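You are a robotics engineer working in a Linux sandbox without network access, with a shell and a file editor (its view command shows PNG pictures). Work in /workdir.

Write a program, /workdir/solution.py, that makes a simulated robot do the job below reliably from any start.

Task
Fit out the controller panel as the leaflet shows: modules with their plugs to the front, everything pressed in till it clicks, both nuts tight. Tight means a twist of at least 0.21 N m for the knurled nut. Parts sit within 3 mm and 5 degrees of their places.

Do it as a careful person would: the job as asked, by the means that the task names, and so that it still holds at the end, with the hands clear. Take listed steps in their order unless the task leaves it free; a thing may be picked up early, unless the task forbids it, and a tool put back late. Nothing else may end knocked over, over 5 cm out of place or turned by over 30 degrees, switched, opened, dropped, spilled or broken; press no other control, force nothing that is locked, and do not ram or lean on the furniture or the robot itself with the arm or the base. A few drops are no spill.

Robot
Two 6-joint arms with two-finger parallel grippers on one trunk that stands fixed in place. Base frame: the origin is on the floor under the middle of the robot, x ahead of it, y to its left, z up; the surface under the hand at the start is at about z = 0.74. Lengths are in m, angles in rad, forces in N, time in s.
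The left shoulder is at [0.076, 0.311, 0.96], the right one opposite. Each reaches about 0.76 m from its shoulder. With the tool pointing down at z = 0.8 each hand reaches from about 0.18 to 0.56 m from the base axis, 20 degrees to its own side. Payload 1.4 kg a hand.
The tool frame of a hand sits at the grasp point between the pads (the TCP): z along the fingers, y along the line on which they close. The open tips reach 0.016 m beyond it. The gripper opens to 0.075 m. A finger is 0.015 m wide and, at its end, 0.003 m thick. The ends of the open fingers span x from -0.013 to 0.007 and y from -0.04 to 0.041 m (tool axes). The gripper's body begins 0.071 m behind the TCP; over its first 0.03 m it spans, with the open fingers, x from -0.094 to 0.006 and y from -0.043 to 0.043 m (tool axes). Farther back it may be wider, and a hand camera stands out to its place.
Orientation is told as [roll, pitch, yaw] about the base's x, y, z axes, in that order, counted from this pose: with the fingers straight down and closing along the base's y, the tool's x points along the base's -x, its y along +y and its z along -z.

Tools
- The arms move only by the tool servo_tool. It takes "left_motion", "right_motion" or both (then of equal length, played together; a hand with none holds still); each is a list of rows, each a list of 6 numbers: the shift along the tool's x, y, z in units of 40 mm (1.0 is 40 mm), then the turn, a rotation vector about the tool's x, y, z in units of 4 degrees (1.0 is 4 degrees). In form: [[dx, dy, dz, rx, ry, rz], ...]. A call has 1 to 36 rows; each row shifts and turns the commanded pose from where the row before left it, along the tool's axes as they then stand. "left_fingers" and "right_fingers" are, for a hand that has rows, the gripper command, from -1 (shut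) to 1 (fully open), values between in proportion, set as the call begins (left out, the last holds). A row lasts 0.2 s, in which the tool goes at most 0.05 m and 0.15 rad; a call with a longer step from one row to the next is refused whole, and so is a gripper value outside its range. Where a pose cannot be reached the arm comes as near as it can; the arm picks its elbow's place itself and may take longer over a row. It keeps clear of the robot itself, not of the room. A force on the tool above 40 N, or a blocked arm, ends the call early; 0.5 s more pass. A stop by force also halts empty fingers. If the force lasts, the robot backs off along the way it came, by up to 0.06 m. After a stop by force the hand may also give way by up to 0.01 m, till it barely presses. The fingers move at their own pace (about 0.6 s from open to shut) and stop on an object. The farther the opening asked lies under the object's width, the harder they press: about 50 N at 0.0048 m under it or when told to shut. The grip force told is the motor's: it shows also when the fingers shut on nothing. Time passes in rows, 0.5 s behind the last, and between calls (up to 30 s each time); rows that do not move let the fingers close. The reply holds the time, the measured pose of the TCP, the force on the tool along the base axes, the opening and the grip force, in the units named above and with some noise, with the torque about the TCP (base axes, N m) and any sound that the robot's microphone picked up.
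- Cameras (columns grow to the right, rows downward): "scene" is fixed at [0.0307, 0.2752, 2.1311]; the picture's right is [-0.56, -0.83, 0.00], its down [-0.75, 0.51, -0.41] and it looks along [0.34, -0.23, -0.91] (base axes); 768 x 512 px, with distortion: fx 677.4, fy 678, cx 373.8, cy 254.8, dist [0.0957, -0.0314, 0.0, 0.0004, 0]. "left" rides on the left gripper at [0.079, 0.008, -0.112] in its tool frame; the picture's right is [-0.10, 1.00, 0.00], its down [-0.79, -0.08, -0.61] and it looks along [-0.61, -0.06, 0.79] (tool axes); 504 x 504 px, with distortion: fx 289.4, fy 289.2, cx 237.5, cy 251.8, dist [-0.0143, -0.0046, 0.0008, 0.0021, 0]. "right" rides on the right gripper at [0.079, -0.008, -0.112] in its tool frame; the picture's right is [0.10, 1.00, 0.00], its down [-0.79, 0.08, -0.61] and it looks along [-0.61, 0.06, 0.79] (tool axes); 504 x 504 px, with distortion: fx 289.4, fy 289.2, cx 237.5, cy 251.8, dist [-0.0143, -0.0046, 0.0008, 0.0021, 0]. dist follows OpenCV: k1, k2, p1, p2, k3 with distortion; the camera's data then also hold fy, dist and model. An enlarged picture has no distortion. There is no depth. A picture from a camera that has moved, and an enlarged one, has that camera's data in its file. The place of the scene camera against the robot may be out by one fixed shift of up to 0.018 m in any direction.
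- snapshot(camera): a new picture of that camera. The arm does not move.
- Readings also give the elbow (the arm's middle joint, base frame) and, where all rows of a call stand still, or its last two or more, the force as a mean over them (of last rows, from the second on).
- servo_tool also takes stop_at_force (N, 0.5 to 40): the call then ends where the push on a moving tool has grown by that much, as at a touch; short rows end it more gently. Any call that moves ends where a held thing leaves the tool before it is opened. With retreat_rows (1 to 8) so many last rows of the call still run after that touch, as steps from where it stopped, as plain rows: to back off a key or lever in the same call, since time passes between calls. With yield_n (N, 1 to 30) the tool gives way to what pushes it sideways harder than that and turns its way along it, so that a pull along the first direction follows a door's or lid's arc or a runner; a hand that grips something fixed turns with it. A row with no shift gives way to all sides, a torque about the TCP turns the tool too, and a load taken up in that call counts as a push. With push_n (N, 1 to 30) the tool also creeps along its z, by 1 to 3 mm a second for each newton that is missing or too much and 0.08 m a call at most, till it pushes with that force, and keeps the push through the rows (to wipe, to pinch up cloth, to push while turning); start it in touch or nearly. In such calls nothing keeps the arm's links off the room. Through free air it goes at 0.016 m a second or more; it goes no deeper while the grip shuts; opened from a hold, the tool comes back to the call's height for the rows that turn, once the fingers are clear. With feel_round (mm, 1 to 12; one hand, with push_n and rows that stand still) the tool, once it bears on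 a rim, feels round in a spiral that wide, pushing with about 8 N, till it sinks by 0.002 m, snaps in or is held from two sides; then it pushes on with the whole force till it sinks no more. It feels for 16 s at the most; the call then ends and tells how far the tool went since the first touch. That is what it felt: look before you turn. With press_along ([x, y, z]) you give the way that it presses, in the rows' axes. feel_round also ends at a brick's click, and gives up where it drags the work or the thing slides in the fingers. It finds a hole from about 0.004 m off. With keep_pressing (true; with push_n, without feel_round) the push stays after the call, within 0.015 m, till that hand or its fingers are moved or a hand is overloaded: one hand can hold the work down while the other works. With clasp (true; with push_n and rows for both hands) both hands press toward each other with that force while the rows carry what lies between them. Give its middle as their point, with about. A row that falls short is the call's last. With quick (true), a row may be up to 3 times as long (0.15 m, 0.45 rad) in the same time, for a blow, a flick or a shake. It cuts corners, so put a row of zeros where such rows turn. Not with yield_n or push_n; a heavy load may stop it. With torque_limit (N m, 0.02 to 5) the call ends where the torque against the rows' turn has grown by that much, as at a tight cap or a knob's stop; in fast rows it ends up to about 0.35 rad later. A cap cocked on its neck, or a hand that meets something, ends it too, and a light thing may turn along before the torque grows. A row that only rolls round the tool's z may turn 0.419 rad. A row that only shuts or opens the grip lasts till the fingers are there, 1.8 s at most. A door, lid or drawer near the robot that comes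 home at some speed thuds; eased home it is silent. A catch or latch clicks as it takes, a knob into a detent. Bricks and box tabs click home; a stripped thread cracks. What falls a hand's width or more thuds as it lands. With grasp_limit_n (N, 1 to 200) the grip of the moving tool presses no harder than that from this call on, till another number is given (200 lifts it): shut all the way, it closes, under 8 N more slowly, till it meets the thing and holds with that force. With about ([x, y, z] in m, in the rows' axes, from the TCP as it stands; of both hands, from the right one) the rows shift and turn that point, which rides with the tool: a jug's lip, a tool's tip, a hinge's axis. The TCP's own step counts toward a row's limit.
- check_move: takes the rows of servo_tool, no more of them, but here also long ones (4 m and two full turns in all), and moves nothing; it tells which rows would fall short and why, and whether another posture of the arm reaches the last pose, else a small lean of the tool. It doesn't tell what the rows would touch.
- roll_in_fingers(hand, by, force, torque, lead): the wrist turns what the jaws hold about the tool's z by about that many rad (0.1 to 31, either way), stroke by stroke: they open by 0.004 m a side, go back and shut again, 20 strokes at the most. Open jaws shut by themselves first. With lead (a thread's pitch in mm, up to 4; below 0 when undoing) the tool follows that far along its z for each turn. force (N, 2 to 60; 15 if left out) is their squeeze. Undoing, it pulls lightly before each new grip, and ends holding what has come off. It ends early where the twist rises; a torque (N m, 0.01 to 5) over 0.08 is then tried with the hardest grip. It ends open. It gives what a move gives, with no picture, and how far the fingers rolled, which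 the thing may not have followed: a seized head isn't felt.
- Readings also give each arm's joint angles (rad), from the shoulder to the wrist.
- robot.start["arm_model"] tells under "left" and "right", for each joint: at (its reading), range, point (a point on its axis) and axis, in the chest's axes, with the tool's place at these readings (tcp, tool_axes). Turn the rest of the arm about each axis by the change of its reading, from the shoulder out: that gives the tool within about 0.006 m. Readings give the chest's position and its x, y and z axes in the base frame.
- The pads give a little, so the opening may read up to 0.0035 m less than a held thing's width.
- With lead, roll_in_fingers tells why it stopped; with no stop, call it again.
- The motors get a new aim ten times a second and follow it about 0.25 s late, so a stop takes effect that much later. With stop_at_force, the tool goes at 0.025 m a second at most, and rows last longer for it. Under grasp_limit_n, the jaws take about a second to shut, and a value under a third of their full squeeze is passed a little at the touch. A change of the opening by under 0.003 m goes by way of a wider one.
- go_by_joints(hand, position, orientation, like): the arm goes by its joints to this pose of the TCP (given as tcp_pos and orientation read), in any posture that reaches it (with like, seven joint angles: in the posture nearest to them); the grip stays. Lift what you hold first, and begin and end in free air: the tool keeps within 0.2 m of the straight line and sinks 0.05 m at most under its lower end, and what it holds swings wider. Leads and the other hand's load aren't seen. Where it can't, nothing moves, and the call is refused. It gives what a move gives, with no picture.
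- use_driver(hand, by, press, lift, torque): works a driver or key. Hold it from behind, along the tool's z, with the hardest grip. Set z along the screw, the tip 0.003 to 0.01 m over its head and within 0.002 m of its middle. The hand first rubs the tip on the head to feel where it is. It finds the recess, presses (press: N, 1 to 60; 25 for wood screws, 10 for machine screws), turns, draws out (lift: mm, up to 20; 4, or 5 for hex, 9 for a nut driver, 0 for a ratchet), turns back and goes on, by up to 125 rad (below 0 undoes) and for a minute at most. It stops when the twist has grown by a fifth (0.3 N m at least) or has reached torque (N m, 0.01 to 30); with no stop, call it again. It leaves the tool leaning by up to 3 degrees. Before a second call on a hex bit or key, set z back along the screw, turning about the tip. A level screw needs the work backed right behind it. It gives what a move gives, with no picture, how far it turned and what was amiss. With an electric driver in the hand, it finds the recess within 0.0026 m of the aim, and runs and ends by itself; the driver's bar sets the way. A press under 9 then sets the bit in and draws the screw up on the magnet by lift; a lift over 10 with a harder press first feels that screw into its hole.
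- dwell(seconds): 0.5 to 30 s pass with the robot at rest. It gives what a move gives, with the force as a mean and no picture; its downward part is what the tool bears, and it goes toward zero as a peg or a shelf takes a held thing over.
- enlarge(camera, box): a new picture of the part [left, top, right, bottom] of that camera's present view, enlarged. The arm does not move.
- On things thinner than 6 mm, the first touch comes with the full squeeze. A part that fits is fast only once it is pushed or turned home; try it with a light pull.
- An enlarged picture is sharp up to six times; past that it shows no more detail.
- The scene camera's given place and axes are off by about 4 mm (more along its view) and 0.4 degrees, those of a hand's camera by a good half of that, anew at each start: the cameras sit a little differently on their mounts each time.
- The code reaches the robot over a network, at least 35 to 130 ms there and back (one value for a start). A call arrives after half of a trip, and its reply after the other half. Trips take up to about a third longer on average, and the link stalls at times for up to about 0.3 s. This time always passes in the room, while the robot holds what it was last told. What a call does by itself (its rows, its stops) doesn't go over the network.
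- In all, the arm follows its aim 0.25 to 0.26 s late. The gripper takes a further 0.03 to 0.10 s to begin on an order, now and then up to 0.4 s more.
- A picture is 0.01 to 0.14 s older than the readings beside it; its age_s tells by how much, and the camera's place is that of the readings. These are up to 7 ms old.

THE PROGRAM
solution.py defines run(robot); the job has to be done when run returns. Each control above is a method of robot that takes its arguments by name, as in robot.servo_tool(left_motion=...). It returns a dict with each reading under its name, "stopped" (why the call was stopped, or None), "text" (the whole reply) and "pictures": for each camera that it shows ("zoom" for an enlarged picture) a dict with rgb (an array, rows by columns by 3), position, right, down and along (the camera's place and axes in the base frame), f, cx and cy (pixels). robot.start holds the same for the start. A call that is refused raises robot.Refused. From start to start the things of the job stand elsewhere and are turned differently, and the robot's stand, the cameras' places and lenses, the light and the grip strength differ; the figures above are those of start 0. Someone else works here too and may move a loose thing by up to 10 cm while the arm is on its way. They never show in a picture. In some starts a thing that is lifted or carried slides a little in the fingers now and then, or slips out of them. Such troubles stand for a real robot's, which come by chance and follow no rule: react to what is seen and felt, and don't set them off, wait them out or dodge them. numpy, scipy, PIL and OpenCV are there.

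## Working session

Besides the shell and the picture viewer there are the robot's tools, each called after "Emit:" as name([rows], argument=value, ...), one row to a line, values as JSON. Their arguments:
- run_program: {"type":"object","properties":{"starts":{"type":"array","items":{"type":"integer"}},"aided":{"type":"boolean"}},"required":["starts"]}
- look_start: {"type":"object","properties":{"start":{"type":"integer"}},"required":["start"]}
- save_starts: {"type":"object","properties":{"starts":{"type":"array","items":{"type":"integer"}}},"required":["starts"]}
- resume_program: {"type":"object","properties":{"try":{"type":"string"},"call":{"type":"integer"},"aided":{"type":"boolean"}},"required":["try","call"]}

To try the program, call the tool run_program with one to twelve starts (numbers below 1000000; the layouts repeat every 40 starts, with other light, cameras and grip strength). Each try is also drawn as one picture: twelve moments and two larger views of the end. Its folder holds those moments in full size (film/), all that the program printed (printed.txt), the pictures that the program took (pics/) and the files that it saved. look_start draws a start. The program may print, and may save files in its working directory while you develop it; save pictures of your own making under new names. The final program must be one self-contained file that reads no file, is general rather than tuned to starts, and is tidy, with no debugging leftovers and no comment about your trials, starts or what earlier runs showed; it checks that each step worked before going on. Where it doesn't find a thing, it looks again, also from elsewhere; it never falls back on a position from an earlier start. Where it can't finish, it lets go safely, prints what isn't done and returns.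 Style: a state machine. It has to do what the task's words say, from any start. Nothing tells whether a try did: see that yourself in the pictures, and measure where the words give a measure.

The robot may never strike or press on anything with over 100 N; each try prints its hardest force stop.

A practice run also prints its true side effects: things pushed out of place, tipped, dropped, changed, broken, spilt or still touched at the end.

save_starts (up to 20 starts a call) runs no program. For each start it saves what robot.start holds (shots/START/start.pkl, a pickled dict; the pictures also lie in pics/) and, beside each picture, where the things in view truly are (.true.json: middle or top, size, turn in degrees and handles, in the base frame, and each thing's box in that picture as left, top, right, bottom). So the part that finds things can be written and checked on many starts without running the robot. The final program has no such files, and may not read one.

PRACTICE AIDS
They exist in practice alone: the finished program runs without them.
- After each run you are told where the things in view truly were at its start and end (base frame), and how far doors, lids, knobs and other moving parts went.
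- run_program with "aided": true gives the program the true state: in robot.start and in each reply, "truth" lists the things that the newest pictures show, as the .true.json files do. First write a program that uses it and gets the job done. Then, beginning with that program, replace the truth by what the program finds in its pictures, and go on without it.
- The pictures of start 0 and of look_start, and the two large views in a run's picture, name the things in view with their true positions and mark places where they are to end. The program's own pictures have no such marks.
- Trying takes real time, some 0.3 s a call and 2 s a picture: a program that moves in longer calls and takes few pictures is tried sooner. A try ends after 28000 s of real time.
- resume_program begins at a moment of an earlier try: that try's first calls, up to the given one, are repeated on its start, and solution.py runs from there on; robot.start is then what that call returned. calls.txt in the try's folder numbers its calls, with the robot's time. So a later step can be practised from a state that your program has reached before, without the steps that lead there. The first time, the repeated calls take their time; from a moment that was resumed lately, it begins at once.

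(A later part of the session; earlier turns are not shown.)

```bash
cd /workdir; grep -v "fit#" runs/017_start4/log.txt | cut -c1-230 | head -120
```

```text
[0 0s] == survey 
[9 6s]    search panel 0.80
[9 6s]    search white module 0.89
[9 6s]    search grey module 0.96
[9 6s]    search yellow module 0.97
[9 6s]    search blue module 0.85
[9 6s]    search red module 0.85
[9 6s]    search plug rack 0.70
[9 6s]    search fuse rack 0.51
[9 6s]    search tin bar 0.66
[9 6s]    search orange relay 0.77
[9 6s]    search teal relay 0.76
[9 6s]    search teal relay 0.75
[9 6s]    search orange relay 0.68
[9 6s]    search yellow fuse 0.96
[9 6s]    search green fuse 0.96
[9 6s]    search red fuse 0.94
[9 6s]    search white plug 0.93
[9 6s]    search grey plug 0.93
[9 6s]    search yellow plug 0.83
[9 6s]    search blue plug 0.93
[9 6s]    search red plug 0.91
[9 6s]    search brass nut 0.85
[9 6s]    search brass nut 0.85
[9 6s]    search rest 0.89
[9 6s]    search tin bar 0.66
[9 6s]     panel [568.  36. 740.   0.   0.  -0.] | plug rack [ 475.  332.  740.    0.    0. -180.] | fuse rack [ 559. -220.  740.   -0.   -0.    0.] | rest [ 654. -228.  740.    0.   -0.    0.] | grey module [557. 248. 740.  -0.  
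[9 6s]     cpu 26s
[9 6s] == calibrate 
[26 58s]     errors ('l', array([-15.,  -0.,   3., -15., -45.,  44.]), array([-8., 11.,  0.])) ('r', array([  3.,   3.,   6.,  36.,  29., -22.]), array([4., 9., 1.]))
[26 58s] == tour 
[26 58s]     
[26 58s] == choose 
[26 58s] == inspect 
[26 58s] == choose 
[26 58s] == plan tin bar
[26 58s]     tin bar NONE
[26 58s]     tug right tool [ -9.6   4.8  14.1 -63.3 112.1 -34. ] hooked True spot [-75.8  -1.6   5. ] way [-87.6 -48.2   0. ] cost 4.4 bar [ 765.  -227.5  740.     0.     0.1   83.1]
[26 58s] == drag tin bar
[35 77s]     bar now [ 719.  -247.2  740.2   -0.4    0.1   83. ]
[35 77s] == look_around tin bar
[37 82s]    search tin bar 0.74
[37 82s]     tin bar [ 689. -253.  742.   -2.    0.   75.]
[37 82s] == choose tin bar
[37 82s] == plan tin bar
[37 82s]     tin bar right lean 45 from 45 to 90 tip [-0.  0.  1.] skew 30 seat dz 0 cost 6.9
[37 82s]     tug right tool [ -5.5  -5.7  15.9  60.  128.7  31.7] hooked True spot [78.3 -1.5  5. ] way [-90.6 -42.2   0. ] cost 3.7 bar [ 689.4 -253.3  741.6   -2.1    0.3   74.6]
[37 82s] == drag tin bar
[46 103s]     bar now [ 648.6 -274.8  739.7   -1.    -0.8   75.7]
[46 103s] == look_around tin bar
[48 107s]    search tin bar 0.86
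[48 107s]     tin bar [ 685. -267.  740.   -1.   -1.   90.]
[48 107s] == choose tin bar
[48 107s] == plan tin bar
[48 107s]     tin bar right lean 45 from 45 to 90 tip [-0.  0.  1.] skew 45 seat dz 0 cost 8.7
[48 107s]     tug right tool [ -4.8  -5.5  16.1  61.5 130.5  29.9] hooked True spot [78.3 -1.5  5. ] way [-77.3 -63.5   0. ] cost 4.5 bar [ 684.6 -266.7  740.5   -1.1   -0.9   90. ]
[48 107s] == drag tin bar
[57 126s]     bar now [ 649.9 -295.7  740.4   -1.1   -0.3   89.6]
[57 126s] == look_around tin bar
[59 131s]    search tin bar 0.86
[59 131s]     tin bar [ 685. -268.  741.   -1.   -1.   90.]
[59 131s] == choose tin bar
[59 131s] == plan tin bar
[59 131s]     tin bar right lean 45 from 45 to 90 tip [-0.  0.  1.] skew 45 seat dz 0 cost 8.8
[59 131s]     tug right tool [ -4.9  -5.5  16.1  61.7 130.4  29.9] hooked True spot [77.8 -1.8  5. ] way [-68.4 -30.9   0. ] cost 4.4 bar [ 685.1 -267.9  740.6   -0.8   -0.9   90.3]
[59 131s] == drag tin bar
[68 150s]     bar now [ 653.9 -282.9  740.8   -1.    -0.2   89.3]
[68 150s] == look_around tin bar
[70 154s]    search tin bar 0.86
[70 154s]     tin bar [ 684. -269.  741.   -1.   -1.   90.]
[70 154s] == choose tin bar
[70 154s] == plan tin bar
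[70 154s]     tin bar right lean 45 from 45 to 90 tip [-0.  0.  1.] skew 45 seat dz 0 cost 8.7
[70 154s]     tug right tool [ -4.9  -5.5  16.1  61.8 130.3  29.8] hooked True spot [77.8 -1.8  5. ] way [-68.4 -30.7   0. ] cost 4.4 bar [ 684.3 -269.3  741.    -0.7   -0.9   90.4]
[70 154s] == drag tin bar
[79 173s]     bar now [ 654.1 -282.4  740.9   -1.    -0.2   89.7]
[79 173s] == look_around tin bar
[81 177s]    search tin bar 0.86
[81 177s]     tin bar [ 685. -270.  741.   -1.   -1.   90.]
[81 177s] == choose tin bar
[81 177s] == plan tin bar
[81 177s]     tin bar right lean 45 from 45 to 90 tip [-0.  0.  1.] skew 45 seat dz 0 cost 8.7
[81 177s]     tug right tool [ -4.9  -5.5  16.1  61.9 130.3  29.8] hooked True spot [77.8 -1.8  5. ] way [-68.4 -30.7   0. ] cost 4.4 bar [ 684.7 -269.7  740.6   -1.1   -0.8   90. ]
[81 177s] == drag tin bar
[90 196s]     bar now [ 654.1 -282.1  740.8   -1.1   -0.3   89.6]
[90 196s] == look_around tin bar
[92 200s]    search tin bar 0.87
[92 200s]     tin bar [ 684. -271.  741.   -1.   -0.   90.]
[92 200s] == choose tin bar
[92 200s] == plan tin bar
[92 200s]     tin bar right lean 45 from 45 to 90 tip [-0.  0.  1.] skew 45 seat dz 0 cost 8.5
[92 200s]     tug right tool [ -4.9  -5.4  16.1  62.  130.2  29.8] hooked True spot [77.8 -1.8  5. ] way [-68.5 -30.5   0. ] cost 4.4 bar [ 684.5 -271.   740.7   -1.1   -0.2   89.6]
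[92 200s] == drag tin bar
[101 219s]     bar now [ 653.9 -283.7  740.5   -1.    -0.2   89.7]
[101 219s] == look_around tin bar
[103 223s]    search tin bar 0.86
[103 223s]     tin bar [ 685. -271.  740.   -1.   -1.   90.]
[103 223s] == choose tin bar
[103 223s] == plan tin bar
[103 223s]     tin bar right lean 50 from 45 to 90 tip [1. 0. 2.] skew 45 seat dz 0 cost 8.0
[103 223s]     tug right tool [ -4.9  -5.4  16.1  62.1 130.2  29.7] hooked True spot [77.8 -1.8  5. ] way [-68.5 -30.5   0. ] cost 4.4 bar [ 685.2 -271.3  740.1   -1.    -1.2   90.4]
[103 223s] == drag tin bar
[110 238s]    >> servo_tool stopped in row 11 (right hand): the force on the tool passed its limit at 40 N (the readings are from after the stop); the commanded pose is now the measured one stopped in row 11 (right hand): the forc
[110 238s]     TROUBLE stopped in row 11 (right hand): the force on the tool passed its limit at 40 N (the readings are from after the stop); the commanded pose is now the measured one
[110 238s] == recover tin bar
[113 242s] == look_around tin bar
[115 246s]    search tin bar 0.83
[115 246s]     tin bar [ 686. -271.  740.   -1.   -0.   89.]
[115 246s] == choose tin bar
[115 246s] == plan tin bar
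[115 246s]     tin bar right lean 45 from 44 to 90 tip [-0.  0.  1.] skew 45 seat dz 0 cost 7.9
[115 246s] == approach tin bar
[118 254s] == pick tin bar
[126 265s] == look_around tin bar
[128 269s]    search tin bar 0.75
[128 269s]     tin bar [ 681. -275.  747.    0.   -2.   75.]
[128 269s] == choose tin bar
[128 269s] == plan tin bar
[128 269s]     tin bar right lean 45 from 45 to 90 tip [ 1.  0. -5.] skew 30 seat dz 0 cost 5.7
[128 269s] == approach tin bar
```

```bash
cd /workdir; cat src/g_plan.py
```

```text
# ---------------------------------------------------------------- planning a move

CAMERA_BERTH = 6


class Terrain:
    """The heights of the things on the table, each grown by a few margins."""

    MARGINS = (0, 2, 5, 12)

    def __init__(self, things):
        heights = np.zeros((np.ptp(WORK_AREA, axis=0) / MM).astype(int), np.uint8)
        solids = [apply(thing.pose, solid[2]) for thing in things if thing.pose is not None
                  for solid in thing.shape.solids]
        for points in sorted(solids, key=lambda points: points[:, 2].max()):
            hull = cv2.convexHull(np.round((points[:, :2] - WORK_AREA[0])[:, ::-1] / MM * 8).astype(np.int32))
            cv2.fillConvexPoly(heights, hull, round((points[:, 2].max() - TABLE_Z) / MM), cv2.LINE_8, 3)
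        heights = cv2.erode(heights, np.ones((2, 2)))
        discs = [cv2.getStructuringElement(cv2.MORPH_ELLIPSE, (2 * m + 1, 2 * m + 1)) for m in self.MARGINS]
        self.heights = [cv2.dilate(heights, disc) for disc in discs]

    def crowding(self, poses, points):
        """For each pose, into how many of the margins the points reach."""
        counts = [np.zeros(0, int)]
        last = np.array(self.heights[0].shape) - 1
        for first in range(0, len(poses), 300):
            some = poses[first:first + 300, :3]
            places = np.float32((some[..., :3] @ points.T + some[..., 3:] - np.r_[WORK_AREA[0], TABLE_Z][:, None]) / MM)
            pose, point = np.nonzero(places[:, 2] < self.heights[0].max() + 6)
            x, y, z = places[pose, :, point].T
            cells = (x + 1).astype(int).clip(0, last[0]), (y + 1).astype(int).clip(0, last[1])
            counts.append(sum(np.bincount(pose[(heights[cells] > 0) & (z < heights[cells] + margin / 3 - 0.3)],
                                          minlength=len(some)) > 0
                              for margin, heights in zip(self.MARGINS, self.heights)))
        return np.concatenate(counts)

    def veiling(self, eyes, points):
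        """For each eye, the share of the points that it can't see."""
        rays = points + np.linspace(0.04, 1, 25)[:, None, None] * (eyes[:, None, None] - points)
        x, y, z = np.moveaxis((rays - np.r_[WORK_AREA[0], TABLE_Z]) / MM, -1, 0)
        last = np.array(self.heights[0].shape) - 1
        tops = self.heights[0][(x + 1).astype(int).clip(0, last[0]), (y + 1).astype(int).clip(0, last[1])]
        return (z < tops - 1.0).any(1).mean(1)


class Grips:
    """Ways to grip a part: the tool's poses in the part's frame before and after the fingers shut."""

    def __init__(self, rows):
        self.rows = rows
        self.entry, self.held = (np.reshape([row[i] for row in rows], (-1, 4, 4)) for i in (0, 1))
        self.span, self.width, self.cost = (np.array([row[i] for row in rows], float) for i in (2, 3, 4))

    def only(self, indices):
        return Grips([self.rows[i] for i in indices])


@functools.lru_cache(maxsize=None)
def grips_of(kind, up, fine=True):
    """The grips on a part that lies with this axis upward; the coarse ones are enough for looking ahead."""
    body = kind.make(PAINT["grey"]).solids[0][2]
    level = np.roll(up, 1)
    rows = []
    for heading in np.arange(0, 360, 90 if kind is not NUT else 15 if fine else 360) * DEG:
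        forward = turned_about(np.array(up), heading, level)
        box = frame(body.mean(0), np.c_[forward, np.cross(up, forward), up])
        length, width, height = np.ptp(apply(inv(box), body), axis=0) / MM
        depths = [depth for depth in kind.depths if depth < height + 6] or [height - 1]
        if width > 60:
            continue
        for lean in [*range(-60, 71, 5), 57.5] if fine else range(-60, 71, 15):
            tool = leaning(0, lean * DEG)
            x, _, z = apply(tool, PAD).T
            for depth in depths if fine else depths[::2]:
                lift = height / 2 - depth - z.min()
                touching = np.abs(z + lift) < height / 2
                for ahead in np.array([0, -0.15, -0.3, 0.15] if fine and kind is not NUT else [0]) * length:
                    forth = ahead - x[touching].mean()
                    area = (touching & (np.abs(x + forth) < length / 2)).sum() * 1.5 ** 2
                    cost = ((max(depths) - depth) / 6 + abs(ahead) / 10 + abs(lean - 20) / 40 + max(0, 140 - area) / 60)
                    for skew in kind.skews if fine else [0]:
                        span = min(width / np.cos(skew * DEG) + 1.7 * depth * abs(np.tan(skew * DEG)), 62)
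                        entry, held = (box @ shift(ahead) @ yawed(angle) @ shift(forth - ahead, 0, lift) @ tool
                                       for angle in (skew * DEG, 0))
                        rows.append((entry, held, round(span), round(width), cost + abs(skew) / 12, (heading, lean)))
    return Grips(rows)


class Move:
    """One hand takes a part with a grip and brings it to a target, which is its seat or a stand on the table."""

    def __init__(self, hand, grip, target, cost):
        self.hand, self.grip, self.target, self.cost = hand, grip, target, cost
        self.entry, self.held, self.span, self.width = grip[:4]

    @property
    def skew(self):
        return np.linalg.norm(gap(self.entry, self.held)[3:])


def strain(hand, poses, openings, terrain, least_slack=0.05):
    """How awkward each tool pose is; endless where it is out of reach or the gripper would hit something."""
    openings = np.broadcast_to(openings, poses.shape[:-2])
    slack = np.minimum(hand.slack(poses), hand.slack(raised(poses, 40 * MM)) + 0.03)
    cost = np.where(slack > least_slack, 8 * np.maximum(0.25 - slack, 0), np.inf)
    for opening in np.unique(openings[np.isfinite(cost)]):
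        these = np.isfinite(cost) & (openings == opening)
        lowest = (poses[these][:, 2, :3] @ gripper_shape(round(opening)).corners.T).min(1) + poses[these][:, 2, 3]
        cost[these] += np.where(lowest < TABLE_Z, np.inf, 0)
        these &= np.isfinite(cost)
        crowding = terrain.crowding(poses[these], gripper_shape(round(opening), berth=CAMERA_BERTH).skin)
        cost[these] += np.array([0, 0.2, 0.8, 2, np.inf])[crowding]
    return cost


def lenient_strain(hand, poses, openings, terrain):
    """The strain, where poses that are only just out of bounds may be taken at a price."""
    return np.minimum(strain(hand, poses, openings, terrain),
                      4 + strain(hand, raised(poses, 3 * MM), openings - 3, terrain, 0.01))


def with_blindness(costs, hand, poses, part, pose, terrain):
    """The costs of tool poses, raised where the hand's camera would have a poor view of the part at a pose."""
    corners = apply(pose, part.shape.solids[0][2])
    corners = corners[::max(1, len(corners) // 8)]
    these = np.isfinite(costs)
    eyes = (poses[these] @ hand.mount)[:, :3, 3]
    hidden = terrain.veiling(eyes, np.vstack([corners, (corners + corners.mean(0)) / 2]))
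    costs[these] += 1.5 * hidden + 6 * hidden ** 4
    return costs


def seats_of(part):
    """The poses in which the hand may leave a part at its place, with what each costs."""
    if part.kind is NUT:
        return np.array([part.goal @ shift(z=NUT.catch) @ yawed(yaw * DEG) for yaw in range(0, 360, 15)]), np.zeros(24)
    seats = [(np.eye(4), 0)]
    if part.kind is MODULE:
        seats += [(shift(z=6) @ frame(R=turn([roll * DEG, 0, 0])), abs(roll) / 3) for roll in (-4.5, 4.5, 6)]
    else:
        seats += [(shift(z=8), 0.3), (shift(z=12), 2)] if part.kind is BAR else [(shift(z=2.5), 1.5)]
        seats += [(seat @ yawed(np.pi), cost) for seat, cost in seats]
    return np.array([part.goal @ seat for seat, _ in seats]), np.array([cost for _, cost in seats])


def seating_cost(hand, part, held, widths, terrain, judge=strain):
    """For each seat and each grip, how awkward it is to leave the part there. A nut's top has to be in view."""
    seats, costs = seats_of(part)
    poses = seats[:, None] @ held
    unseen = (part.kind is NUT) & (poses[..., 2, 2] > -np.cos(44 * DEG))
    costs = np.where(unseen, np.inf, judge(hand, poses, widths + 2, terrain) + costs[:, None])
    return seats, with_blindness(costs, hand, raised(poses, 5 * MM), part, raised(seats[0], 5 * MM), terrain)


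def stands_for(points, turns, terrain):
    """Poses on the free table near the robot for a thing with these points, turned these ways."""
    stands = [frame((x, y, TABLE_Z - (points @ R.T)[:, 2].min()), turn(UP * yaw * DEG) @ R)
              for R in turns for x in (0.36, 0.43) for y in np.linspace(-0.24, 0.24, 5) for yaw in range(0, 360, 30)]
    stands = np.reshape(stands, (-1, 4, 4))
    return stands[terrain.crowding(stands, points[::4]) == 0]


class Planner:
    """Finds the next move that brings a part nearer to its seat, among the other things as they lie."""

    def __init__(self, hands, part, things, failures):
        self.hands, self.part, self.failures = hands, part, failures
        self.terrain = Terrain([thing for thing in things if thing is not part])
        self.known_stands = {}

    def takes(self, hand, grips):
        """What each grip costs on the part as it lies; more where one like it has come to nothing."""
        poses = self.part.footing @ grips.entry
        costs = grips.cost + strain(hand, poses, grips.span + 8, self.terrain)
        for move in self.failures:
            costs += (move.hand is hand) * ((grips.entry * move.entry)[:, :3, :3].sum((1, 2)) > 1 + 2 * np.cos(0.3))
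        return with_blindness(costs, hand, raised(poses, 25 * MM), self.part, self.part.pose, self.terrain)

    def to_seat(self):
        """The best move straight to the seat, if there is one."""
        moves = []
        for hand in self.hands:
            grips = grips_of(self.part.kind, upward_axis(self.part.pose))
            seats, _ = seats_of(self.part)
            grips = grips.only(np.flatnonzero((hand.slack(seats[:, None] @ grips.held) > 0.05).any(0)))
            taking = self.takes(hand, grips)
            grips, taking = grips.only(np.flatnonzero(np.isfinite(taking))), taking[np.isfinite(taking)]
            seats, seating = seating_cost(hand, self.part, grips.held, grips.width, self.terrain)
            moves.append(self.cheapest(hand, grips, seats, taking + seating))
        return min(filter(None, moves), key=lambda move: move.cost, default=None)

    @staticmethod
    def cheapest(hand, grips, targets, costs):
        if not np.isfinite(costs).any():
            return None
        target, grip = np.unravel_index(costs.argmin(), costs.shape)
        return Move(hand, grips.rows[grip], targets[target], costs.min())

    def stands(self, any_way):
        """The stands, and for each what the way on from there to the seat costs."""
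        if any_way in self.known_stands:
            return self.known_stands[any_way]
        turns = [(0, 0, 0)] if self.part.kind is not FUSE else []
        if any_way and self.part.kind.foot:
            turns += [(90, 0, 0), (-90, 0, 0), (0, 90, 0), (0, -90, 0)]
        stands = stands_for(self.part.shape.skin, [turn(np.array(rotvec) * DEG) for rotvec in turns], self.terrain)
        grips = Grips([row for up in {upward_axis(stand) for stand in stands}
                       for row in grips_of(self.part.kind, up, False).rows])
        onward = np.full(len(stands), np.inf)
        links = [(grips.cost + strain(hand, stands[:, None] @ grips.held, grips.span + 8, self.terrain),
                  seating_cost(hand, self.part, grips.held, grips.width, self.terrain)[1].min(0))
                 for hand in self.hands]
        for _ in range(3):
            for handling, seating in links:
                rest = np.minimum(seating, 5 + (handling + onward[:, None]).min(0, initial=np.inf))
                onward = np.minimum(onward, (handling + rest).min(1, initial=np.inf))
        self.known_stands[any_way] = stands, onward
        return stands, onward

    def to_stand(self, any_way):
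        """The best move to a stand from which the part can go on, if there is one."""
        stands, onward = self.stands(any_way)
        stands, onward = stands[np.isfinite(onward)], onward[np.isfinite(onward)]
        moves = []
        for hand in self.hands:
            grips = grips_of(self.part.kind, upward_axis(self.part.pose))
            taking = self.takes(hand, grips)
            best = {grips.rows[i][5]: i for i in np.argsort(-taking) if np.isfinite(taking[i])}
            grips, taking = grips.only(best.values()), taking[list(best.values())]
            leaving = strain(hand, stands[:, None] @ grips.held, grips.span + 8, self.terrain)
            moves.append(self.cheapest(hand, grips, stands, 4 + taking + leaving + 0.7 * onward[:, None]))
        return min(filter(None, moves), key=lambda move: move.cost, default=None)

    def move_aside(self):
        return self.to_stand(False) or self.to_stand(True)

    def next_move(self):
        return self.to_seat() or self.move_aside()

    def hindrance(self, move):
        """What a move that was planned among other things costs among these."""
        leaving = strain(move.hand, (move.target @ move.held)[None], move.width + 2, self.terrain)
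        return (self.takes(move.hand, Grips([move.grip])) + leaving)[0]

    @staticmethod
    def present_grip(hand):
        held, width = inv(hand.hold), round(hand.opening + 1)
        return Grips([(held, held, width, width, 0.0)])

    def load_to_seat(self, hand):
        """The best move to the seat for the part as it lies in the fingers, if there is one."""
        grips = self.present_grip(hand)
        seats, costs = seating_cost(hand, self.part, grips.held, grips.width, self.terrain, lenient_strain)
        return self.cheapest(hand, grips, seats, costs)

    def load_to_stand(self, hand):
        """The best move to a stand for the part as it lies in the fingers, if there is one."""
        grips = self.present_grip(hand)
        for any_way, limit in ((False, np.inf), (True, np.inf), (True, 50)):
            stands, onward = self.stands(any_way)
            leaving = lenient_strain(hand, stands[:, None] @ grips.held, grips.width + 8, self.terrain)
            move = self.cheapest(hand, grips, stands, leaving + np.minimum(onward, limit)[:, None])
            if move is not None:
                return move
        return None

    def load_to_table(self, hand):
        """The best move to a free spot for the part as it hangs, till it or the fingers touch the table."""
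        grips = self.present_grip(hand)
        points = np.vstack([self.part.shape.skin, apply(grips.held[0], gripper_shape(round(grips.width[0] + 8)).corners)])
        spots = stands_for(points, [(hand.pose @ hand.hold)[:3, :3]], self.terrain)
        poses = raised(spots, 1 * MM)[:, None] @ grips.held
        return self.cheapest(hand, grips, spots, lenient_strain(hand, poses, grips.width + 8, self.terrain))


class Drag:
    """A stroke with the shut fingertips that leaves the bar easier to grip.
    Where it lies flat it is pulled nearer by a hole; where it leans or stands on edge it is pushed over."""

    def __init__(self, hands, bar, things):
        self.bar = bar
        self.hooked = tilt_of(bar.pose) < ASLANT
        terrain = Terrain([thing for thing in things if thing is not bar])
        self.obstacles = Terrain([thing for thing in things
                                  if thing is not bar and not (self.hooked and thing.name == "rest")])
        options = []
        for hand in hands:
            for spot, way, cost in self.pulls(hand) if self.hooked else self.pushes():
                outward = spot - hand.chain.points[1]
                tools = np.array([self.tip_down(np.arctan2(outward[1], outward[0]), lean * DEG, roll * DEG)
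                                  for lean in np.arange(40, 61, 2.5) for roll in (0, -60, 60)])
                path = np.array([frame(spot + share * way) @ tools for share in np.linspace(0, 1, 6)])
                costs = strain(hand, path, 0, terrain).max(0) + np.abs(tools[:, 2, 1]) + 10 * np.linalg.norm(outward)
                options.append((cost + costs.min(), hand, apply(inv(bar.pose), spot), way, tools[costs.argmin()]))
        self.cost, self.hand, self.spot, self.way, self.tool = min(options, key=lambda option: option[0])

    def crowding(self, poses):
        return np.array([0, 0.1, 0.3, 0.6, 2.5])[self.obstacles.crowding(poses, self.bar.shape.skin)].max()

    def pulls(self, hand):
        """Where to hook the bar and the way to pull it, with what that costs."""
        for side, veer, length in itertools.product((-1, 1), range(-45, 46, 15), (50, 75, 100)):
            hole = np.array([side * BAR_HOLE, 0, BAR.height - 3]) * MM
            spot = apply(self.bar.pose, hole)
            inward = unit((hand.chain.points[1] - spot) * (1, 1, 0))
            way = turned_about(UP, veer * DEG, inward) * length * MM
            yield spot - 2 * MM * unit(way), way, self.crowding(self.trail(hole, way)) - 40 * way @ inward

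    def pushes(self):
        """Where to begin a push on the bar's upper edge and the way to push, with what that costs."""
        bar = self.bar
        along, top = bar.pose[:3, 0], apply(bar.pose, bar.shape.corners)[:, 2].max()
        for side, station in itertools.product((-1, 1), range(-60, 61, 20)):
            across = side * unit(np.cross(UP, along))
            if across @ bar.pose[:3, 2] * bar.pose[2, 2] > -0.15:
                width = np.ptp(apply(bar.pose, bar.shape.corners) @ across)
                spot = bar.middle + station * MM * along - across * (width / 2 + 10 * MM)
                fallen = frame((*(bar.middle + 15 * MM * across)[:2], TABLE_Z)) @ yawed(yaw_of(bar.pose))
                yield np.r_[spot[:2], top - 6.5 * MM], 26 * MM * across, abs(station) / 40 + self.crowding(fallen[None])

    @staticmethod
    def tip_down(heading, lean, roll):
        """The tool's pose about the lowest corner of its shut fingertips."""
        tool = leaning(heading, lean) @ yawed(roll)
        return shift(*-apply(tool, FINGER_TIP + (0, 2.9 * np.sign(-tool[2, 1].round(3)), 0))) @ tool

    def trail(self, hole, way):
        """The bar's poses as it trails behind the hole."""
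        poses = [self.bar.footing]
        for _ in range(5):
            spot, tail = apply(poses[-1], [hole, hole * (-0.55, 0, 1)])
            swing = angle_about(UP, spot - tail, spot + way / 5 - tail)
            poses.append(nudged(poses[-1], np.r_[way / 5, UP * swing], spot))
        return np.array(poses[1:])

    def start(self, height):
        return frame(apply(self.bar.pose, self.spot) + height * MM * UP) @ self.tool

    def run(self):
        hand, spot = self.hand, apply(self.bar.pose, self.spot)
        shares = np.r_[0, 0, np.linspace(0, 1, 16), 1, 1, 1]
        postures = hand.solve(np.array([frame(share * self.way) @ self.start(0) for share in shares]))
        down = np.minimum(np.minimum(3 + 3 * np.arange(21), 8), 2 + 2 * np.arange(21)[::-1]) * self.hooked
        forces = np.outer(down, -UP) + np.outer(down * (0 < shares) / 2, unit(self.way))
        with contextlib.suppress(Blocked):
            hand.send(hand.aims_for(postures) + [hand.bend(q, force, spot + share * self.way)
                                                 for q, force, share in zip(postures, forces, shares)])
        hand.relax()
        self.bar.pose = frame(self.way / 2) @ self.bar.pose
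```

```bash
cd /workdir; cat src/e_hand.py
```

```text
# ---------------------------------------------------------------- the hands

CLEAR_Z = TABLE_Z + 0.125
SEEN, PLAIN = 0.55, 0.75
ASLANT = 15 * DEG


class Hand(Arm):
    """An arm with its gripper and its camera, among the things on the table."""

    def __init__(self, robot, side, things):
        super().__init__(robot, side)
        self.things = things
        self.way = 1 if side == "left" else -1
        self.lens = Picture(robot.start["pictures"][side])
        self.mount = inv(self.chain.pose(self.q)) @ self.lens.pose
        self.load = self.hold = None
        self.parked = False

    # ------------------------------------------------------------ seeing

    def picture(self, points=None, margin=22):
        """A picture from the hand's camera: the whole view, or enlarged around the points."""
        if points is None:
            return Picture(self.robot.snapshot(camera=self.side)["pictures"][self.side], self.pose @ self.mount)
        self.lens.pose = self.pose @ self.mount
        pixels = self.lens.project(points)
        low, high = pixels.min(0) - margin, pixels.max(0) + margin
        side = np.clip((high - low).max(), 110, self.lens.size.min())
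        corner = np.clip((low + high - side) / 2, 0, self.lens.size - side)
        reply = self.robot.enlarge(camera=self.side, box=[int(v) for v in np.r_[corner, corner + side]])
        return Picture(reply["pictures"]["zoom"], self.pose @ self.mount, np.sqrt(self.lens.size.min() / side))

    def close_up(self, part, *poses):
        return self.picture(np.vstack([apply(pose, part.shape.corners) for pose in poses]), 40)

    def calibrate(self):
        """Finds how the camera truly sits on the hand from its view of the fingers."""
        doubt = doubt_of(2.5, 0.25)
        for opening in (FULL_OPENING, 30):
            self.grip(opening)
            edges = finger_edges(self.opening * MM)
            picture = self.picture(apply(self.pose, edges.table[:, :3]), 10)
            picture.pose = self.mount
            fit = find_pose([picture], edges, np.eye(4), doubt, picture.eye, good=1)
            if fit.score > SEEN:
                self.mount, doubt = inv(fit.pose) @ self.mount, fit.doubt + doubt_of(0.2, 0.02)

    def in_front(self, thing, error):
        """What may hide a part of the thing from the camera, to which the table seems moved by an error."""
        pose = self.pose
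        others = [(gripper_shape(round(self.opening), False), pose, 0.6 * MM)]
        for other in self.things:
            if other is self.load and other is not thing:
                others.append((other.shape, pose @ self.hold, 0.8 * MM))
            elif other is not thing and other.pose is not None:
                others.append((other.shape, error @ other.pose, min(3 * MM, np.sqrt(other.doubt[0, 0])) - 0.2 * MM))
        return others

    def find(self, thing, picture, guess, doubt, point, error=np.eye(4)):
        picture.pose = self.pose @ self.mount
        return find_pose([picture], thing.shape, guess, doubt, point, self.in_front(thing, error))

    def sight(self, thing, picture, point=None):
        """Looks for a thing near its known pose and learns from it where the thing and the hand are."""
        point = thing.pose[:3, 3] if point is None else point
        doubt = self.doubt_at(point) + thing.doubt
        fit = self.find(thing, picture, thing.pose, doubt, point)
        if fit.score < SEEN and not thing.loose:
            fit = self.find(thing, picture, thing.pose, 6 * doubt, point)
        if fit.score < SEEN:
            return False
        miss = gap_at(thing.pose, fit.pose, point)
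        surprise = miss @ np.linalg.solve(doubt + fit.doubt, miss) / 25
        if surprise > 1 and thing.loose:
            thing.doubt = thing.doubt + np.outer(miss, miss)
        elif surprise > 1:
            self.doubt[:6, :6] += np.diag([2e-3, 3e-3, 3e-3, 9e-3, 6e-3, 6e-3]) ** 2 * min(surprise, 6)
        self.correct(thing, fit, point)
        return True

    def other_way_up(self, part, picture, pose):
        """A pose with the part another way up or round, if one fits the picture plainly better than this one."""
        picture.pose = self.pose @ self.mount
        middle = apply(pose, part.shape.solids[0][2].mean(0))
        fits = [fit_pose([picture], part.shape, pose @ flip, doubt_of(6, 3), self.in_front(part, np.eye(4)),
                         (14, 8, 4, 3), pivot=middle) for flip in lookalikes(part.kind)]
        merits = [fit.count * (fit.score - SEEN) for fit in fits]
        best = fits[np.argmax(merits)]
        return best.pose if max(merits) > merits[0] + 12 and best.score > PLAIN else None

    def sight_closely(self, part):
        """Sights a part in a close picture, and makes sure which way up and which way round it lies."""
        picture = self.close_up(part, part.pose)
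        seen = self.sight(part, picture)
        other = self.other_way_up(part, picture, part.pose)
        if other is not None:
            part.lies(other, doubt_of(2, 2))
        return seen or other is not None

    def sight_load(self, picture, slide, twist, error=np.eye(4), least=SEEN, rises=(0,)):
        """Finds how the load lies in the fingers, where it may have slid by so many mm and degrees.
        Where the opening is no wider than the load, its sides lie flat on the pads."""
        body = self.load.shape.solids[0][2]
        axis = self.hold[:3, np.abs(self.hold[1, :3]).argmax()]
        squaring = turn_between(axis * np.sign(axis[1]), np.eye(3)[1])
        flat = nudged(self.hold, np.r_[0, 0, 0, squaring], np.zeros(3))
        sides = apply(flat, body)[:, 1]
        pose = self.pose
        if self.opening < np.ptp(sides) / MM + 0.3 and (np.linalg.norm(squaring) < ASLANT or self.load.kind is not BAR):
            hold = frame((0, -sides.mean(), 0)) @ flat
            doubt = doubt_of((slide, 0.6, slide), (0.7, twist, 0.7), pose[:3, :3])
        else:
            hold, doubt = self.hold, doubt_of((slide, 1.5, slide), 2 * twist, pose[:3, :3])
        fit = max((self.find(self.load, picture, raised(pose @ hold, rise * MM), doubt, pose[:3, 3], error)
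                   for rise in rises), key=lambda fit: fit.score)
        if fit.score > least:
            self.hold = inv(pose) @ fit.pose
        return fit.score > least

    def search_load(self, picture, slide):
        """Finds the load in the fingers, also where it has slid far. The bar may have rolled, too."""
        if self.load.kind is not BAR:
            return self.sight_load(picture, slide, slide) or self.sight_load(picture, 8, 15)
        if self.sight_load(picture, slide, slide, least=PLAIN):
            return True
        rolled = self.other_way_up(self.load, picture, self.pose @ self.hold)
        if rolled is not None:
            self.hold = inv(self.pose) @ rolled
        return rolled is not None or self.sight_load(picture, 8, 15, rises=(-5, 0, 5, 10))

    @property
    def holds_firmly(self):
        """Whether the load lies squarely and deep enough in the fingers."""
        lowest = apply(inv(self.hold), PAD * MM)[:, 2].min()
        return self.load.kind is not BAR or abs(self.hold[1, 2]) < ASLANT and lowest < (BAR.height - 4.5) * MM

    def load_in_place(self):
        """Where the load is against the panel, from one close picture; None if the picture doesn't show it."""
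        part, panel = self.load, self.load.panel
        picture = self.close_up(part, self.pose @ self.hold, part.goal)
        fit = self.find(panel, picture, panel.pose, doubt_of(2, 0.6), part.goal[:3, 3])
        if fit.score < 0.75 * SEEN:
            return None
        error = fit.pose @ inv(panel.pose)
        if not self.sight_load(picture, 1, 1, error):
            self.sight_load(picture, 5, 8, error, 0.72)
        return inv(error) @ self.pose @ self.hold

    # ------------------------------------------------------------ moving

    def send(self, aims, opening=None, still=0, **options):
        self.parked = False
        super().send(aims, opening, still, **options)
        if self.load and ("left the tool" in self.stop or self.opening < 4):
            self.load = None
            raise Trouble("the part slipped out of the fingers")
        if self.stop:
            raise (Blocked if "blocked" in self.stop else Trouble)(self.stop)

    def grip(self, opening, **options):
        self.send(self.aim, opening, still=1, **options)

    def lift(self, height, speed=0.4):
        self.glide([raised(self.pose, height * MM)], speed)

    def aloft(self, pose):
        """The pose, raised as far as needed for the gripper and its load to pass over all parts,
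        and leaning farther where the arm would be too stretched up there."""
        points = gripper_shape(round(self.opening)).corners
        if self.load:
            points = np.vstack([points, apply(self.hold, self.load.shape.corners)])
        inward = unit(np.cross(UP, self.chain.points[0] - pose[:3, 3]))
        for lean in range(0, 31, 3):
            high = nudged(pose, np.r_[0, 0, 0, inward * lean * DEG])
            high = raised(high, max(0.0, CLEAR_Z - apply(high, points)[:, 2].min()))
            if self.postures(high)[2] > self.chain.straight + 0.35:
                break
        return high

    def travel(self, goal, opening=None, still=2):
        """Goes up and across, and then more slowly down to the goal."""
        first, last = self.aloft(self.pose), self.aloft(goal)
        ends = self.solve(np.array([first, last]))
        across = [self.aloft(self.pose_at(q, self.sense)) for q in np.linspace(*ends, 7)[1:-1]]
        if last[2, 3] - goal[2, 3] < 15 * MM:
            self.glide([first] + across + [last, goal], opening=opening, still=still)
        else:
            self.glide([first] + across + [last], opening=opening)
            self.glide([goal], 0.6, still=still)

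    def park(self):
        if not self.parked:
            self.travel(frame((0.2, 0.42 * self.way, 0.9)) @ leaning(0.9 * self.way, -10 * DEG), still=0)
            self.parked = True

    def look_at(self, point):
        """Goes to where the camera looks down on a point of the table; gives its picture."""
        outward = point[:2] - self.chain.points[0, :2]
        poses = np.array([frame((*(point[:2] - back * unit(outward)), height))
                          @ leaning(np.arctan2(outward[1], outward[0]), np.arctan2(back + 0.05, 0.33) - 32 * DEG)
                          for back, height in ((0.04, 0.92), (0.12, 0.92), (0.2, 0.91), (0.28, 0.9), (0.36, 0.89))])
        self.travel(poses[np.argmax(np.minimum(self.slack(poses), 0.15))], FULL_OPENING, still=3)
        return self.picture()

    def relax(self):
        """Takes the push off, so that nothing jumps when the fingers open."""
        rest = self.q + self.lag[:, 0]
        self.send([(self.aim + rest) / 2, rest])

    def release(self, margin, step=(0, 0, 0)):
        """Opens the fingers by so many mm, while the tool gives way by a step."""
        self.load = None
        posture = self.q + np.linalg.solve(self.chain.jacobian(self.q, self.pose[:3, 3]), np.r_[step, 0, 0, 0])
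        self.send(self.aims_for([posture]) if np.any(step) else self.aim, self.opening + margin, still=1)


class Descent:
    """A short way straight down onto a pose of the tool. It is run again and again in the same manner,
    so that the joints' friction errs alike each time and the miss that was seen can be taken out."""

    SPOTS = np.mgrid[-16:17, -16:17].transpose(1, 2, 0) * 0.25 * MM

    def __init__(self, hand, goal, point):
        self.hand, self.point = hand, point
        self.path = hand.solve(np.array([raised(goal, height * MM) for height in (14, 10, 6, 2, -2)]))
        self.jacobian = hand.chain.jacobian(self.path[-1], point)
        travel = self.path[-1] - self.path[0]
        leftward = self.jacobian[:2].T @ [np.sin(self.path[-1, 0]), np.cos(self.path[-1, 0])]
        way = np.sign(np.where(np.abs(travel) > 6e-3, travel, leftward + travel))
        rest, width = hand.lag.T
        self.lead = self.friction = rest + width * way
        self.swing = way * (2 * width + np.where(np.abs(travel) > 6e-3, 0, 8e-3))
        self.runs = 0
        # For each spot near the goal, the odds that the hole is truly there; and the spot to try next.
        self.odds = np.exp(-(self.SPOTS ** 2 / (1.3 * MM, 0.9 * MM) / (2.6 * MM, 1.8 * MM)).sum(-1))
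        self.spot = np.zeros(2)

    def pushing(self, force, torque=(0, 0, 0), step=(0, 0, 0)):
        """The aim at which the tool, moved on by a step, pushes with this force."""
        return (self.path[-1] + self.lead + np.linalg.solve(self.jacobian, np.r_[step, 0, 0, 0])
                + self.hand.bend(self.path[-1], force, self.point, torque))

    def run(self, force=3.0):
        hand, top = self.hand, self.path[0] + self.lead
        rising = [hand.q + hand.lag[:, 0], (hand.q + self.path[0]) / 2 + self.lead - 0.7 * self.swing]
        hand.send(rising[self.runs == 0:] + [top - self.swing, top - self.swing, top - self.swing / 3]
                  + list(self.path + self.lead) + [self.pushing(-share * force * UP) for share in (0.5, 1)])
        self.runs += 1

    def take_out(self, miss):
        """Notes that the part didn't go in at this miss, and aims the next run at the likeliest spot."""
        self.odds *= 1 - 0.9 * np.exp(-(np.linalg.norm(self.SPOTS - miss[:2], axis=-1) / MM) ** 4)
        self.spot = self.SPOTS.reshape(-1, 2)[ndimage.gaussian_filter(self.odds, 2.5).argmax()]
        error = np.r_[miss[:2] - self.spot, 0, miss[3:]] * (0.9 if self.runs < 2 else 0.7)
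        offset = self.jacobian @ (self.lead - self.friction) - error
        limit = np.repeat([14 * MM, 9 * DEG], 3)
        self.lead = self.friction + np.linalg.solve(self.jacobian, np.clip(offset, -limit, limit))

    def press(self, force, step, steer=(0, 0), wiggle=0.0, twist=0.0):
        """Pushes down with a force that swells and ebbs again, while the tool moves on by a step.
        It steers and wiggles sideways by so many newtons, and twists to and fro by so many newton metres."""
        swell = np.r_[0, 0.25, 0.5, 0.75, 0.95, [1, 0.92] * (4 if wiggle else 1), 1]
        aims = []
        for i, (grown, share) in enumerate(zip(swell, np.linspace(0, 1, len(swell)))):
            sway = wiggle * (share < 1) * np.array([np.sin(1.25 * i), 0.7 * np.sin(0.75 * i)])
            aims.append(self.pushing((*(np.multiply(steer, 1 - share) + sway), -4 - (force - 4) * grown),
                                     UP * twist * np.sin(0.9 * i) * (share < 1), np.multiply(step, min(1, i / 3))))
        aims += [self.pushing(-ebb * UP, step=step) for ebb in np.linspace(force, 3, 4)[1:]]
        with contextlib.suppress(Blocked):
            self.hand.send(aims)


class Strokes:
    """Turns a nut by swinging the leaning gripper clockwise about its stud, over the widest free arc."""

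    OPENING = 48
    TORQUE = 0.6

    def __init__(self, hands, nut, terrain):
        self.axis = nut.goal[:3, 3]
        arcs = []
        for hand, lean in itertools.product(hands, range(15, 46, 5)):
            tool = leaning(0, lean * DEG)
            x, _, z = apply(tool, PAD).T
            grip = shift(-x[np.abs(z - z.min() - 7) < 5].mean(), 0, 3.5 - z.min()) @ tool
            poses = np.array([nut.goal @ yawed(heading * DEG) @ grip for heading in np.arange(120, -121, -7.5)])
            free = np.isfinite(strain(hand, poses, self.OPENING, terrain)) & (hand.slack(raised(poses, 9 * MM)) > 0.14)
            runs = ndimage.label(free)[0]
            arc = poses[free & (runs == np.bincount(runs[free], minlength=1).argmax())]
            spare = max(0, len(arc) - 21) // 2
            arcs.append((len(arc) - 2 * spare - lean / 4, hand, arc[spare:len(arc) - spare]))
        _, self.hand, self.arc = max(arcs, key=lambda entry: entry[0])
        self.lead = np.zeros(6)

    def start(self, height):
        return raised(self.arc[0], height * MM)

    def line_up(self, height):
        """Brings the open fingers to the start of the arc, unless they are there."""
        if np.linalg.norm(gap(self.hand.pose, self.start(height))[:3]) > 4.5 * MM:
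            self.hand.glide([self.start(height)], 0.2)

    def turn(self, height):
        """One stroke on the nut at so many mm over its seat, with a grip that slips once the nut is down."""
        hand = self.hand
        postures = hand.solve(raised(self.arc[1:], height * MM))
        aims = hand.aims_for(postures) + [hand.bend(q, -1.5 * UP, self.axis) for q in postures]
        hand.send([hand.aim, *aims], 0, grasp_limit_n=12)

    def go_back(self, height):
        """Opens the fingers and swings them back to the start of the arc."""
        hand = self.hand
        done = 1 + int(np.argmin([np.linalg.norm(gap(pose, hand.pose)[3:]) for pose in self.arc]))
        back = [*raised(self.arc[:done][::-1], (height + 3) * MM), self.start(height + 1.5), self.start(height)]
        postures = hand.solve(np.array(back))
        aims = hand.aims_for(postures) + np.linspace(0, 1, len(back))[:, None] * self.lead
        hand.send([hand.aim, *aims], self.OPENING, grasp_limit_n=200)
        self.lead = np.clip(self.lead + 0.6 * np.clip(postures[-1] - hand.q, -0.01, 0.01), -0.02, 0.02)

    def tighten(self):
        """Twists the nut with a firm grip and a set torque; tells whether it has come to stand against that."""
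        hand = self.hand
        hand.send(hand.aim, 0, still=3)
        if hand.opening < 22:
            return False
        first, standing = hand.pose, 0
        while standing < 2 and gap(first, hand.pose)[5] > -45 * DEG:
            rest, width = hand.lag.T
            rates = np.linalg.solve(hand.chain.jacobian(hand.q, self.axis), np.r_[0, 0, 0, -UP])
            twist = hand.bend(hand.q, (0, 0, 0), self.axis, -self.TORQUE * UP)
            before = hand.pose
            hand.send([hand.q + rest + width * np.clip(rates / 0.15, -1, 1) + twist] * 2)
            standing = standing + 1 if gap(before, hand.pose)[5] > -1.0 * DEG else 0
        hand.relax()
        return standing == 2 and hand.opening > 22
```

```bash
cd /workdir; sed -n 95,253p src/c_parts.py; grep -v "fit#" runs/017_start9/log.txt | cut -c1-200 | sed -n 32,75p
```

```text
    for side in (-1, 1):
        shape.box(around(0, 20), around(side * 45, 4), (0, 10), PAINT["black"])
    return shape


@dataclasses.dataclass(frozen=True)
class Kind:
    """A sort of part. Its frame lies under its middle."""

    name: str
    make: object
    height: float
    foot: float  # how far it reaches into its socket
    touch: float  # how far above its seat it first meets the panel
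    catch: float  # how far above its seat it stays till it is pressed or screwed home
    period: float  # the turn after which it looks the same
    depths: tuple  # how far under its top the fingertips may go
    skews: tuple = (0,)  # by how many degrees the fingers may come down askew and turn it as they shut


MODULE = Kind("module", module_shape, 64, 10, 10, 4, 2 * np.pi, (20, 17, 14), (0, -20, 20))
PLUG = Kind("plug", plug_shape, 22, 6, 6, 4, np.pi, (13.5, 11))
RELAY = Kind("relay", relay_shape, 40, 5.6, 6, 4, np.pi, (20, 17, 14, 11))
FUSE = Kind("fuse", fuse_shape, 32, 11, 11, 4, np.pi, (17, 14, 7.5))
BAR = Kind("bar", bar_shape, 8, 0, STUD_TOP - STUD_SHOULDER, 0, np.pi, (13, 10, 6.5), (0, -15, 15, -30, 30, -45, 45))
NUT = Kind("nut", nut_shape, 15.1, 0, STUD_TOP - STUD_SHOULDER - BAR.height, 7, 0, (13, 8))


@functools.lru_cache(maxsize=None)
def lookalikes(kind):
    """The turns of a part after which its body looks much the same; the first is none at all."""
    body = kind.make(PAINT["grey"]).solids[0][2]
    size, flips = np.ptp(body, axis=0), [np.eye(3)]
    for R in Rotation.create_group("O").as_matrix().round() if kind.foot else ():
        known = any(np.allclose(R @ turn(UP * yaw), flip, atol=0.01) for flip in flips for yaw in (0, kind.period))
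        if not known and np.abs(np.log(np.abs(R) @ size / size)).max() < 0.43:
            flips.append(R)
    if kind is BAR:
        flips += [turn([roll * DEG, 0, 0]) for roll in (-30, 30, 90)]
    return [frame(body.mean(0) - R @ body.mean(0), R) for R in flips]


class Thing:
    """Something on the table, with its pose and the doubt about that pose as far as they are known."""

    def __init__(self, name, shape, loose=False):
        self.name, self.shape, self.loose = name, shape, loose
        self.pose = self.doubt = None

    def lies(self, pose, doubt=None):
        self.pose, self.doubt = pose, doubt
        return self


class Part(Thing):
    """A part to be fitted, with its seat in the panel's frame."""

    def __init__(self, kind, colour, panel, x, y, rim, yaw=0.0):
        super().__init__(f"{colour} {kind.name}", kind.make(PAINT[colour]), True)
        self.kind, self.colour, self.panel = kind, colour, panel
        self.seat = shift(x, y, rim - kind.foot) @ yawed(yaw)

    def lies(self, pose, doubt=None):
        """Notes where it is; the bar is the same either side up."""
        if self.kind is BAR and pose is not None and pose[2, 2] < 0:
            pose = pose @ shift(z=BAR.height) @ frame(R=TOOL_DOWN)
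        return super().lies(pose, doubt)

    @property
    def goal(self):
        return self.panel.pose @ self.seat

    @property
    def middle(self):
        return apply(self.pose, self.shape.solids[0][2].mean(0))

    @property
    def footing(self):
        """Its pose as it would be if it lay level. The bar keeps its slope where it lies up on something."""
        righting = turn_between(self.pose[:3, :3] @ upward_axis(self.pose), UP)
        level = nudged(self.pose, np.r_[0, 0, 0, righting], self.middle)
        low, level_low = (apply(pose, self.shape.corners)[:, 2].min() for pose in (self.pose, level))
        if self.kind is not BAR:
            return raised(level, max(low, TABLE_Z) - level_low)
        if level_low < TABLE_Z + 4.5 * MM:
            return raised(level, TABLE_Z - level_low)
        along = self.pose[:3, 0]
        return nudged(self.pose, np.r_[0, 0, 0, along * (along @ righting)], self.middle)

    @property
    def on_table(self):
        return apply(self.footing, self.shape.solids[0][2])[:, 2].min() < TABLE_Z + 4.5 * MM

    @property
    def started(self):
        """Whether it stands in its socket or on its stud, be it home or not."""
        off = self.off_seat(self.pose)
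        return (np.abs(off[:2]).max() < 4 * MM and off[2] < 0.93 * self.kind.touch * MM
                and np.linalg.norm(off[3:]) < 12 * DEG)

    def nearest_seat(self, pose):
        """The seat, turned as near to a pose as the part's symmetry lets it be."""
        yaw = yaw_of(inv(self.goal) @ pose)
        return self.goal @ yawed(yaw - (wrapped(yaw, self.kind.period) if self.kind.period else 0))

    def off_seat(self, pose):
        return gap(self.nearest_seat(pose), pose)


def parts_list(panel):
    """The parts in the leaflet's order."""
    colours = ("grey", "white", "yellow", "blue", "red")
    modules = [Part(MODULE, colour, panel, *bay) for colour, bay in zip(colours, BAYS)]
    plugs = [Part(PLUG, colour, panel, x + MODULE_SOCKET, y, z - MODULE.foot + MODULE.height)
             for colour, (x, y, z) in zip(colours, BAYS)]
    relays = [Part(RELAY, colour, panel, *socket)
              for colour, socket in zip(("orange", "teal", "teal", "orange"), RELAY_SOCKETS)]
    fuses = [Part(FUSE, colour, panel, *holder) for colour, holder in zip(("yellow", "green", "red"), FUSE_HOLDERS)]
    bar = Part(BAR, "tin", panel, *np.mean(STUDS, 0), STUD_SHOULDER, np.pi / 2)
    nuts = [Part(NUT, "brass", panel, *stud, STUD_SHOULDER + BAR.height) for stud in STUDS]
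    return modules + plugs + relays + fuses + [bar] + nuts


# ---------------------------------------------------------------- the gripper (mm, in the tool's frame)

FINGER_TIP = np.array([7.0, 0.0, 16.0])
PAD = np.array([(x, 0, z) for x in np.arange(-23, 7.1, 1.5) for z in np.arange(-14, 16.1, 1.5)
                if x > max(-15 + 0.91 * (z - 3.7), -15 + 0.6 * (z - 3.7))])


@functools.lru_cache(maxsize=None)
def gripper_shape(opening, camera=True, berth=0):
    """The gripper at an opening in whole millimetres, with or without its camera, which may be given a berth."""
    shape = Shape()
    knee = [(7.2, 0, -11.3), (7.2, 7.5, -11.3), (-24, 0, -11.3), (-24, 7.5, -11.3)]
    tip = [(7, 0, 16), (7, 2.9, 16), (-3.8, 0, 16), (-3.8, 2.9, 16), (-15, 0, 3.7), (-15, 5, 3.7)]
    root = [(7.2, 0, -66), (7.2, 26, -66), (7.2, 26, -55), (-42, 0, -40), (-75, 0, -66), (-75, 26, -66)]
    for side, piece in itertools.product((-1, 1), (tip + knee, knee + root)):
        shape.hull([(x, side * (y + opening / 2), z) for x, y, z in piece])
    shape.box((-94, 8), around(0, 45), (-101, -64), None)
    shape.box((-80, -8), around(0, 36), (-190, -101), None)
    if not camera:
        return shape
    shape.box((-8, 70), around(0, 12), (-135, -105), None)
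    cube = np.array(list(itertools.product(around(0, 14 + berth), around(0, 22 + berth), around(-12, 14 + berth))))
    return shape.hull(cube @ turn([0, -37.6 * DEG, 0]).T + (79, 0, -112))


def finger_edges(opening):
    """Those edges of the two fingers that the hand's camera sees."""
    shape = Shape()
    outline = np.array([(-41.6, 0, -40), (-14.9, 0, 3.7), (-3.75, 0, 15.8), (7, 0, 16), (7, 2.84, 16),
                        (7.2, 7.5, -11.3), (7.2, 25.7, -55)]) * MM
    for side in (-1, 1):
        line = (outline + (0, opening / 2, 0)) * (1, side, 1)
        for i, ends in enumerate(zip(line, line[1:])):
            face = (0, -side, 0) if i < 3 else (1, 0, 0)
            shape.edge(*ends[::-side], face, face, PAINT["black"], 0, True)
    return shape
[29 50s]     
[29 50s] == choose 
[29 50s] == inspect 
[29 50s] == choose 
[29 50s] == plan tin bar
[29 50s]     tin bar right lean 50 from -49 to 90 tip [26. -0.  2.] skew 45 seat dz 8 cost 11.7
[29 50s]     tug right tool [ -4.9   0.5  16.8   6.5 139.9  -2.4] hooked True spot [-78.4  -1.4   5. ] way [-48.   57.6   0. ] cost 4.7 bar [ 679.1 -288.4  744.4   -0.3    0.4   85.8]
[29 50s] == drag tin bar
[38 68s]     bar now [ 654.7 -260.2  744.6   -1.8   -1.2   85.9]
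[38 68s] == look_around tin bar
[40 71s]    search tin bar 0.86
[40 71s]     tin bar [ 632. -237.  740.   -1.   -1.   84.]
[40 71s] == choose tin bar
[40 71s] == plan tin bar
[40 71s]     tin bar right lean 50 from 54 to 90 tip [28.  0.  2.] skew 30 seat dz 0 cost 11.0
[40 71s]     tug right tool [ -5.7   4.6  16.1 -71.4 124.2 -26.2] hooked True spot [-76.3  -1.9   5. ] way [-96.7 -25.4   0. ] cost 5.3 bar [ 632.4 -237.3  739.9   -0.7   -0.6   84.1]
[40 71s] == drag tin bar
[49 90s]     bar now [ 584.4 -252.1  739.8   -0.9   -0.5   83.7]
[49 90s] == look_around tin bar
[51 94s]    search tin bar 0.87
[51 94s]     tin bar [ 623. -246.  743.   -2.    0.   70.]
[51 94s] == choose tin bar
[51 94s] == plan tin bar
[51 94s]     tin bar right lean 50 from 40 to 90 tip [28.  0.  2.] skew 30 seat dz 0 cost 11.7
[51 94s]     tug right tool [ -5.6   4.7  16.1 -70.9 124.5 -26.3] hooked True spot [-75.5  -1.3   5. ] way [-87.2 -48.9   0. ] cost 5.4 bar [ 623.1 -245.7  742.6   -1.6    0.5   69.9]
[51 94s] == drag tin bar
[58 108s]    >> servo_tool stopped in row 10 (right hand): the force on the tool passed its limit at 40 N (the readings are from after the stop); the commanded pose is now the measured one stopped in 
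[58 108s]     TROUBLE stopped in row 10 (right hand): the force on the tool passed its limit at 40 N (the readings are from after the stop); the commanded pose is now the measured one
[58 108s] == recover tin bar
[61 112s] == look_around tin bar
[63 116s]    search tin bar 0.87
[63 116s]     tin bar [ 625. -246.  742.   -2.    0.   70.]
[63 116s] == choose tin bar
[63 116s] == plan tin bar
[63 116s]     tin bar right lean 45 from 55 to 90 tip [-0.  0.  1.] skew 15 seat dz 0 cost 7.4
[63 116s] == approach tin bar
[66 123s] == pick tin bar
[73 130s]     opening 20.8 hold vs plan [ 0.2  0.  -0.9  0.6 -1.1  0.4]
[73 130s] == carry tin bar
[73 130s]     tin bar right lean 44 to 90 tip [-0.  0.  2.] skew 0 seat dz 0 cost 1.0
[73 130s] == hover tin bar
[77 136s] == land tin bar
[79 139s]     in place [-0.6 -1.4 23.7 -0.1  0.2 -0. ]
[79 139s]     miss [-0.6 -1.4 -0.2 -0.1  0.2 -0. ] F [ 1.   0.2 -0.8]
```

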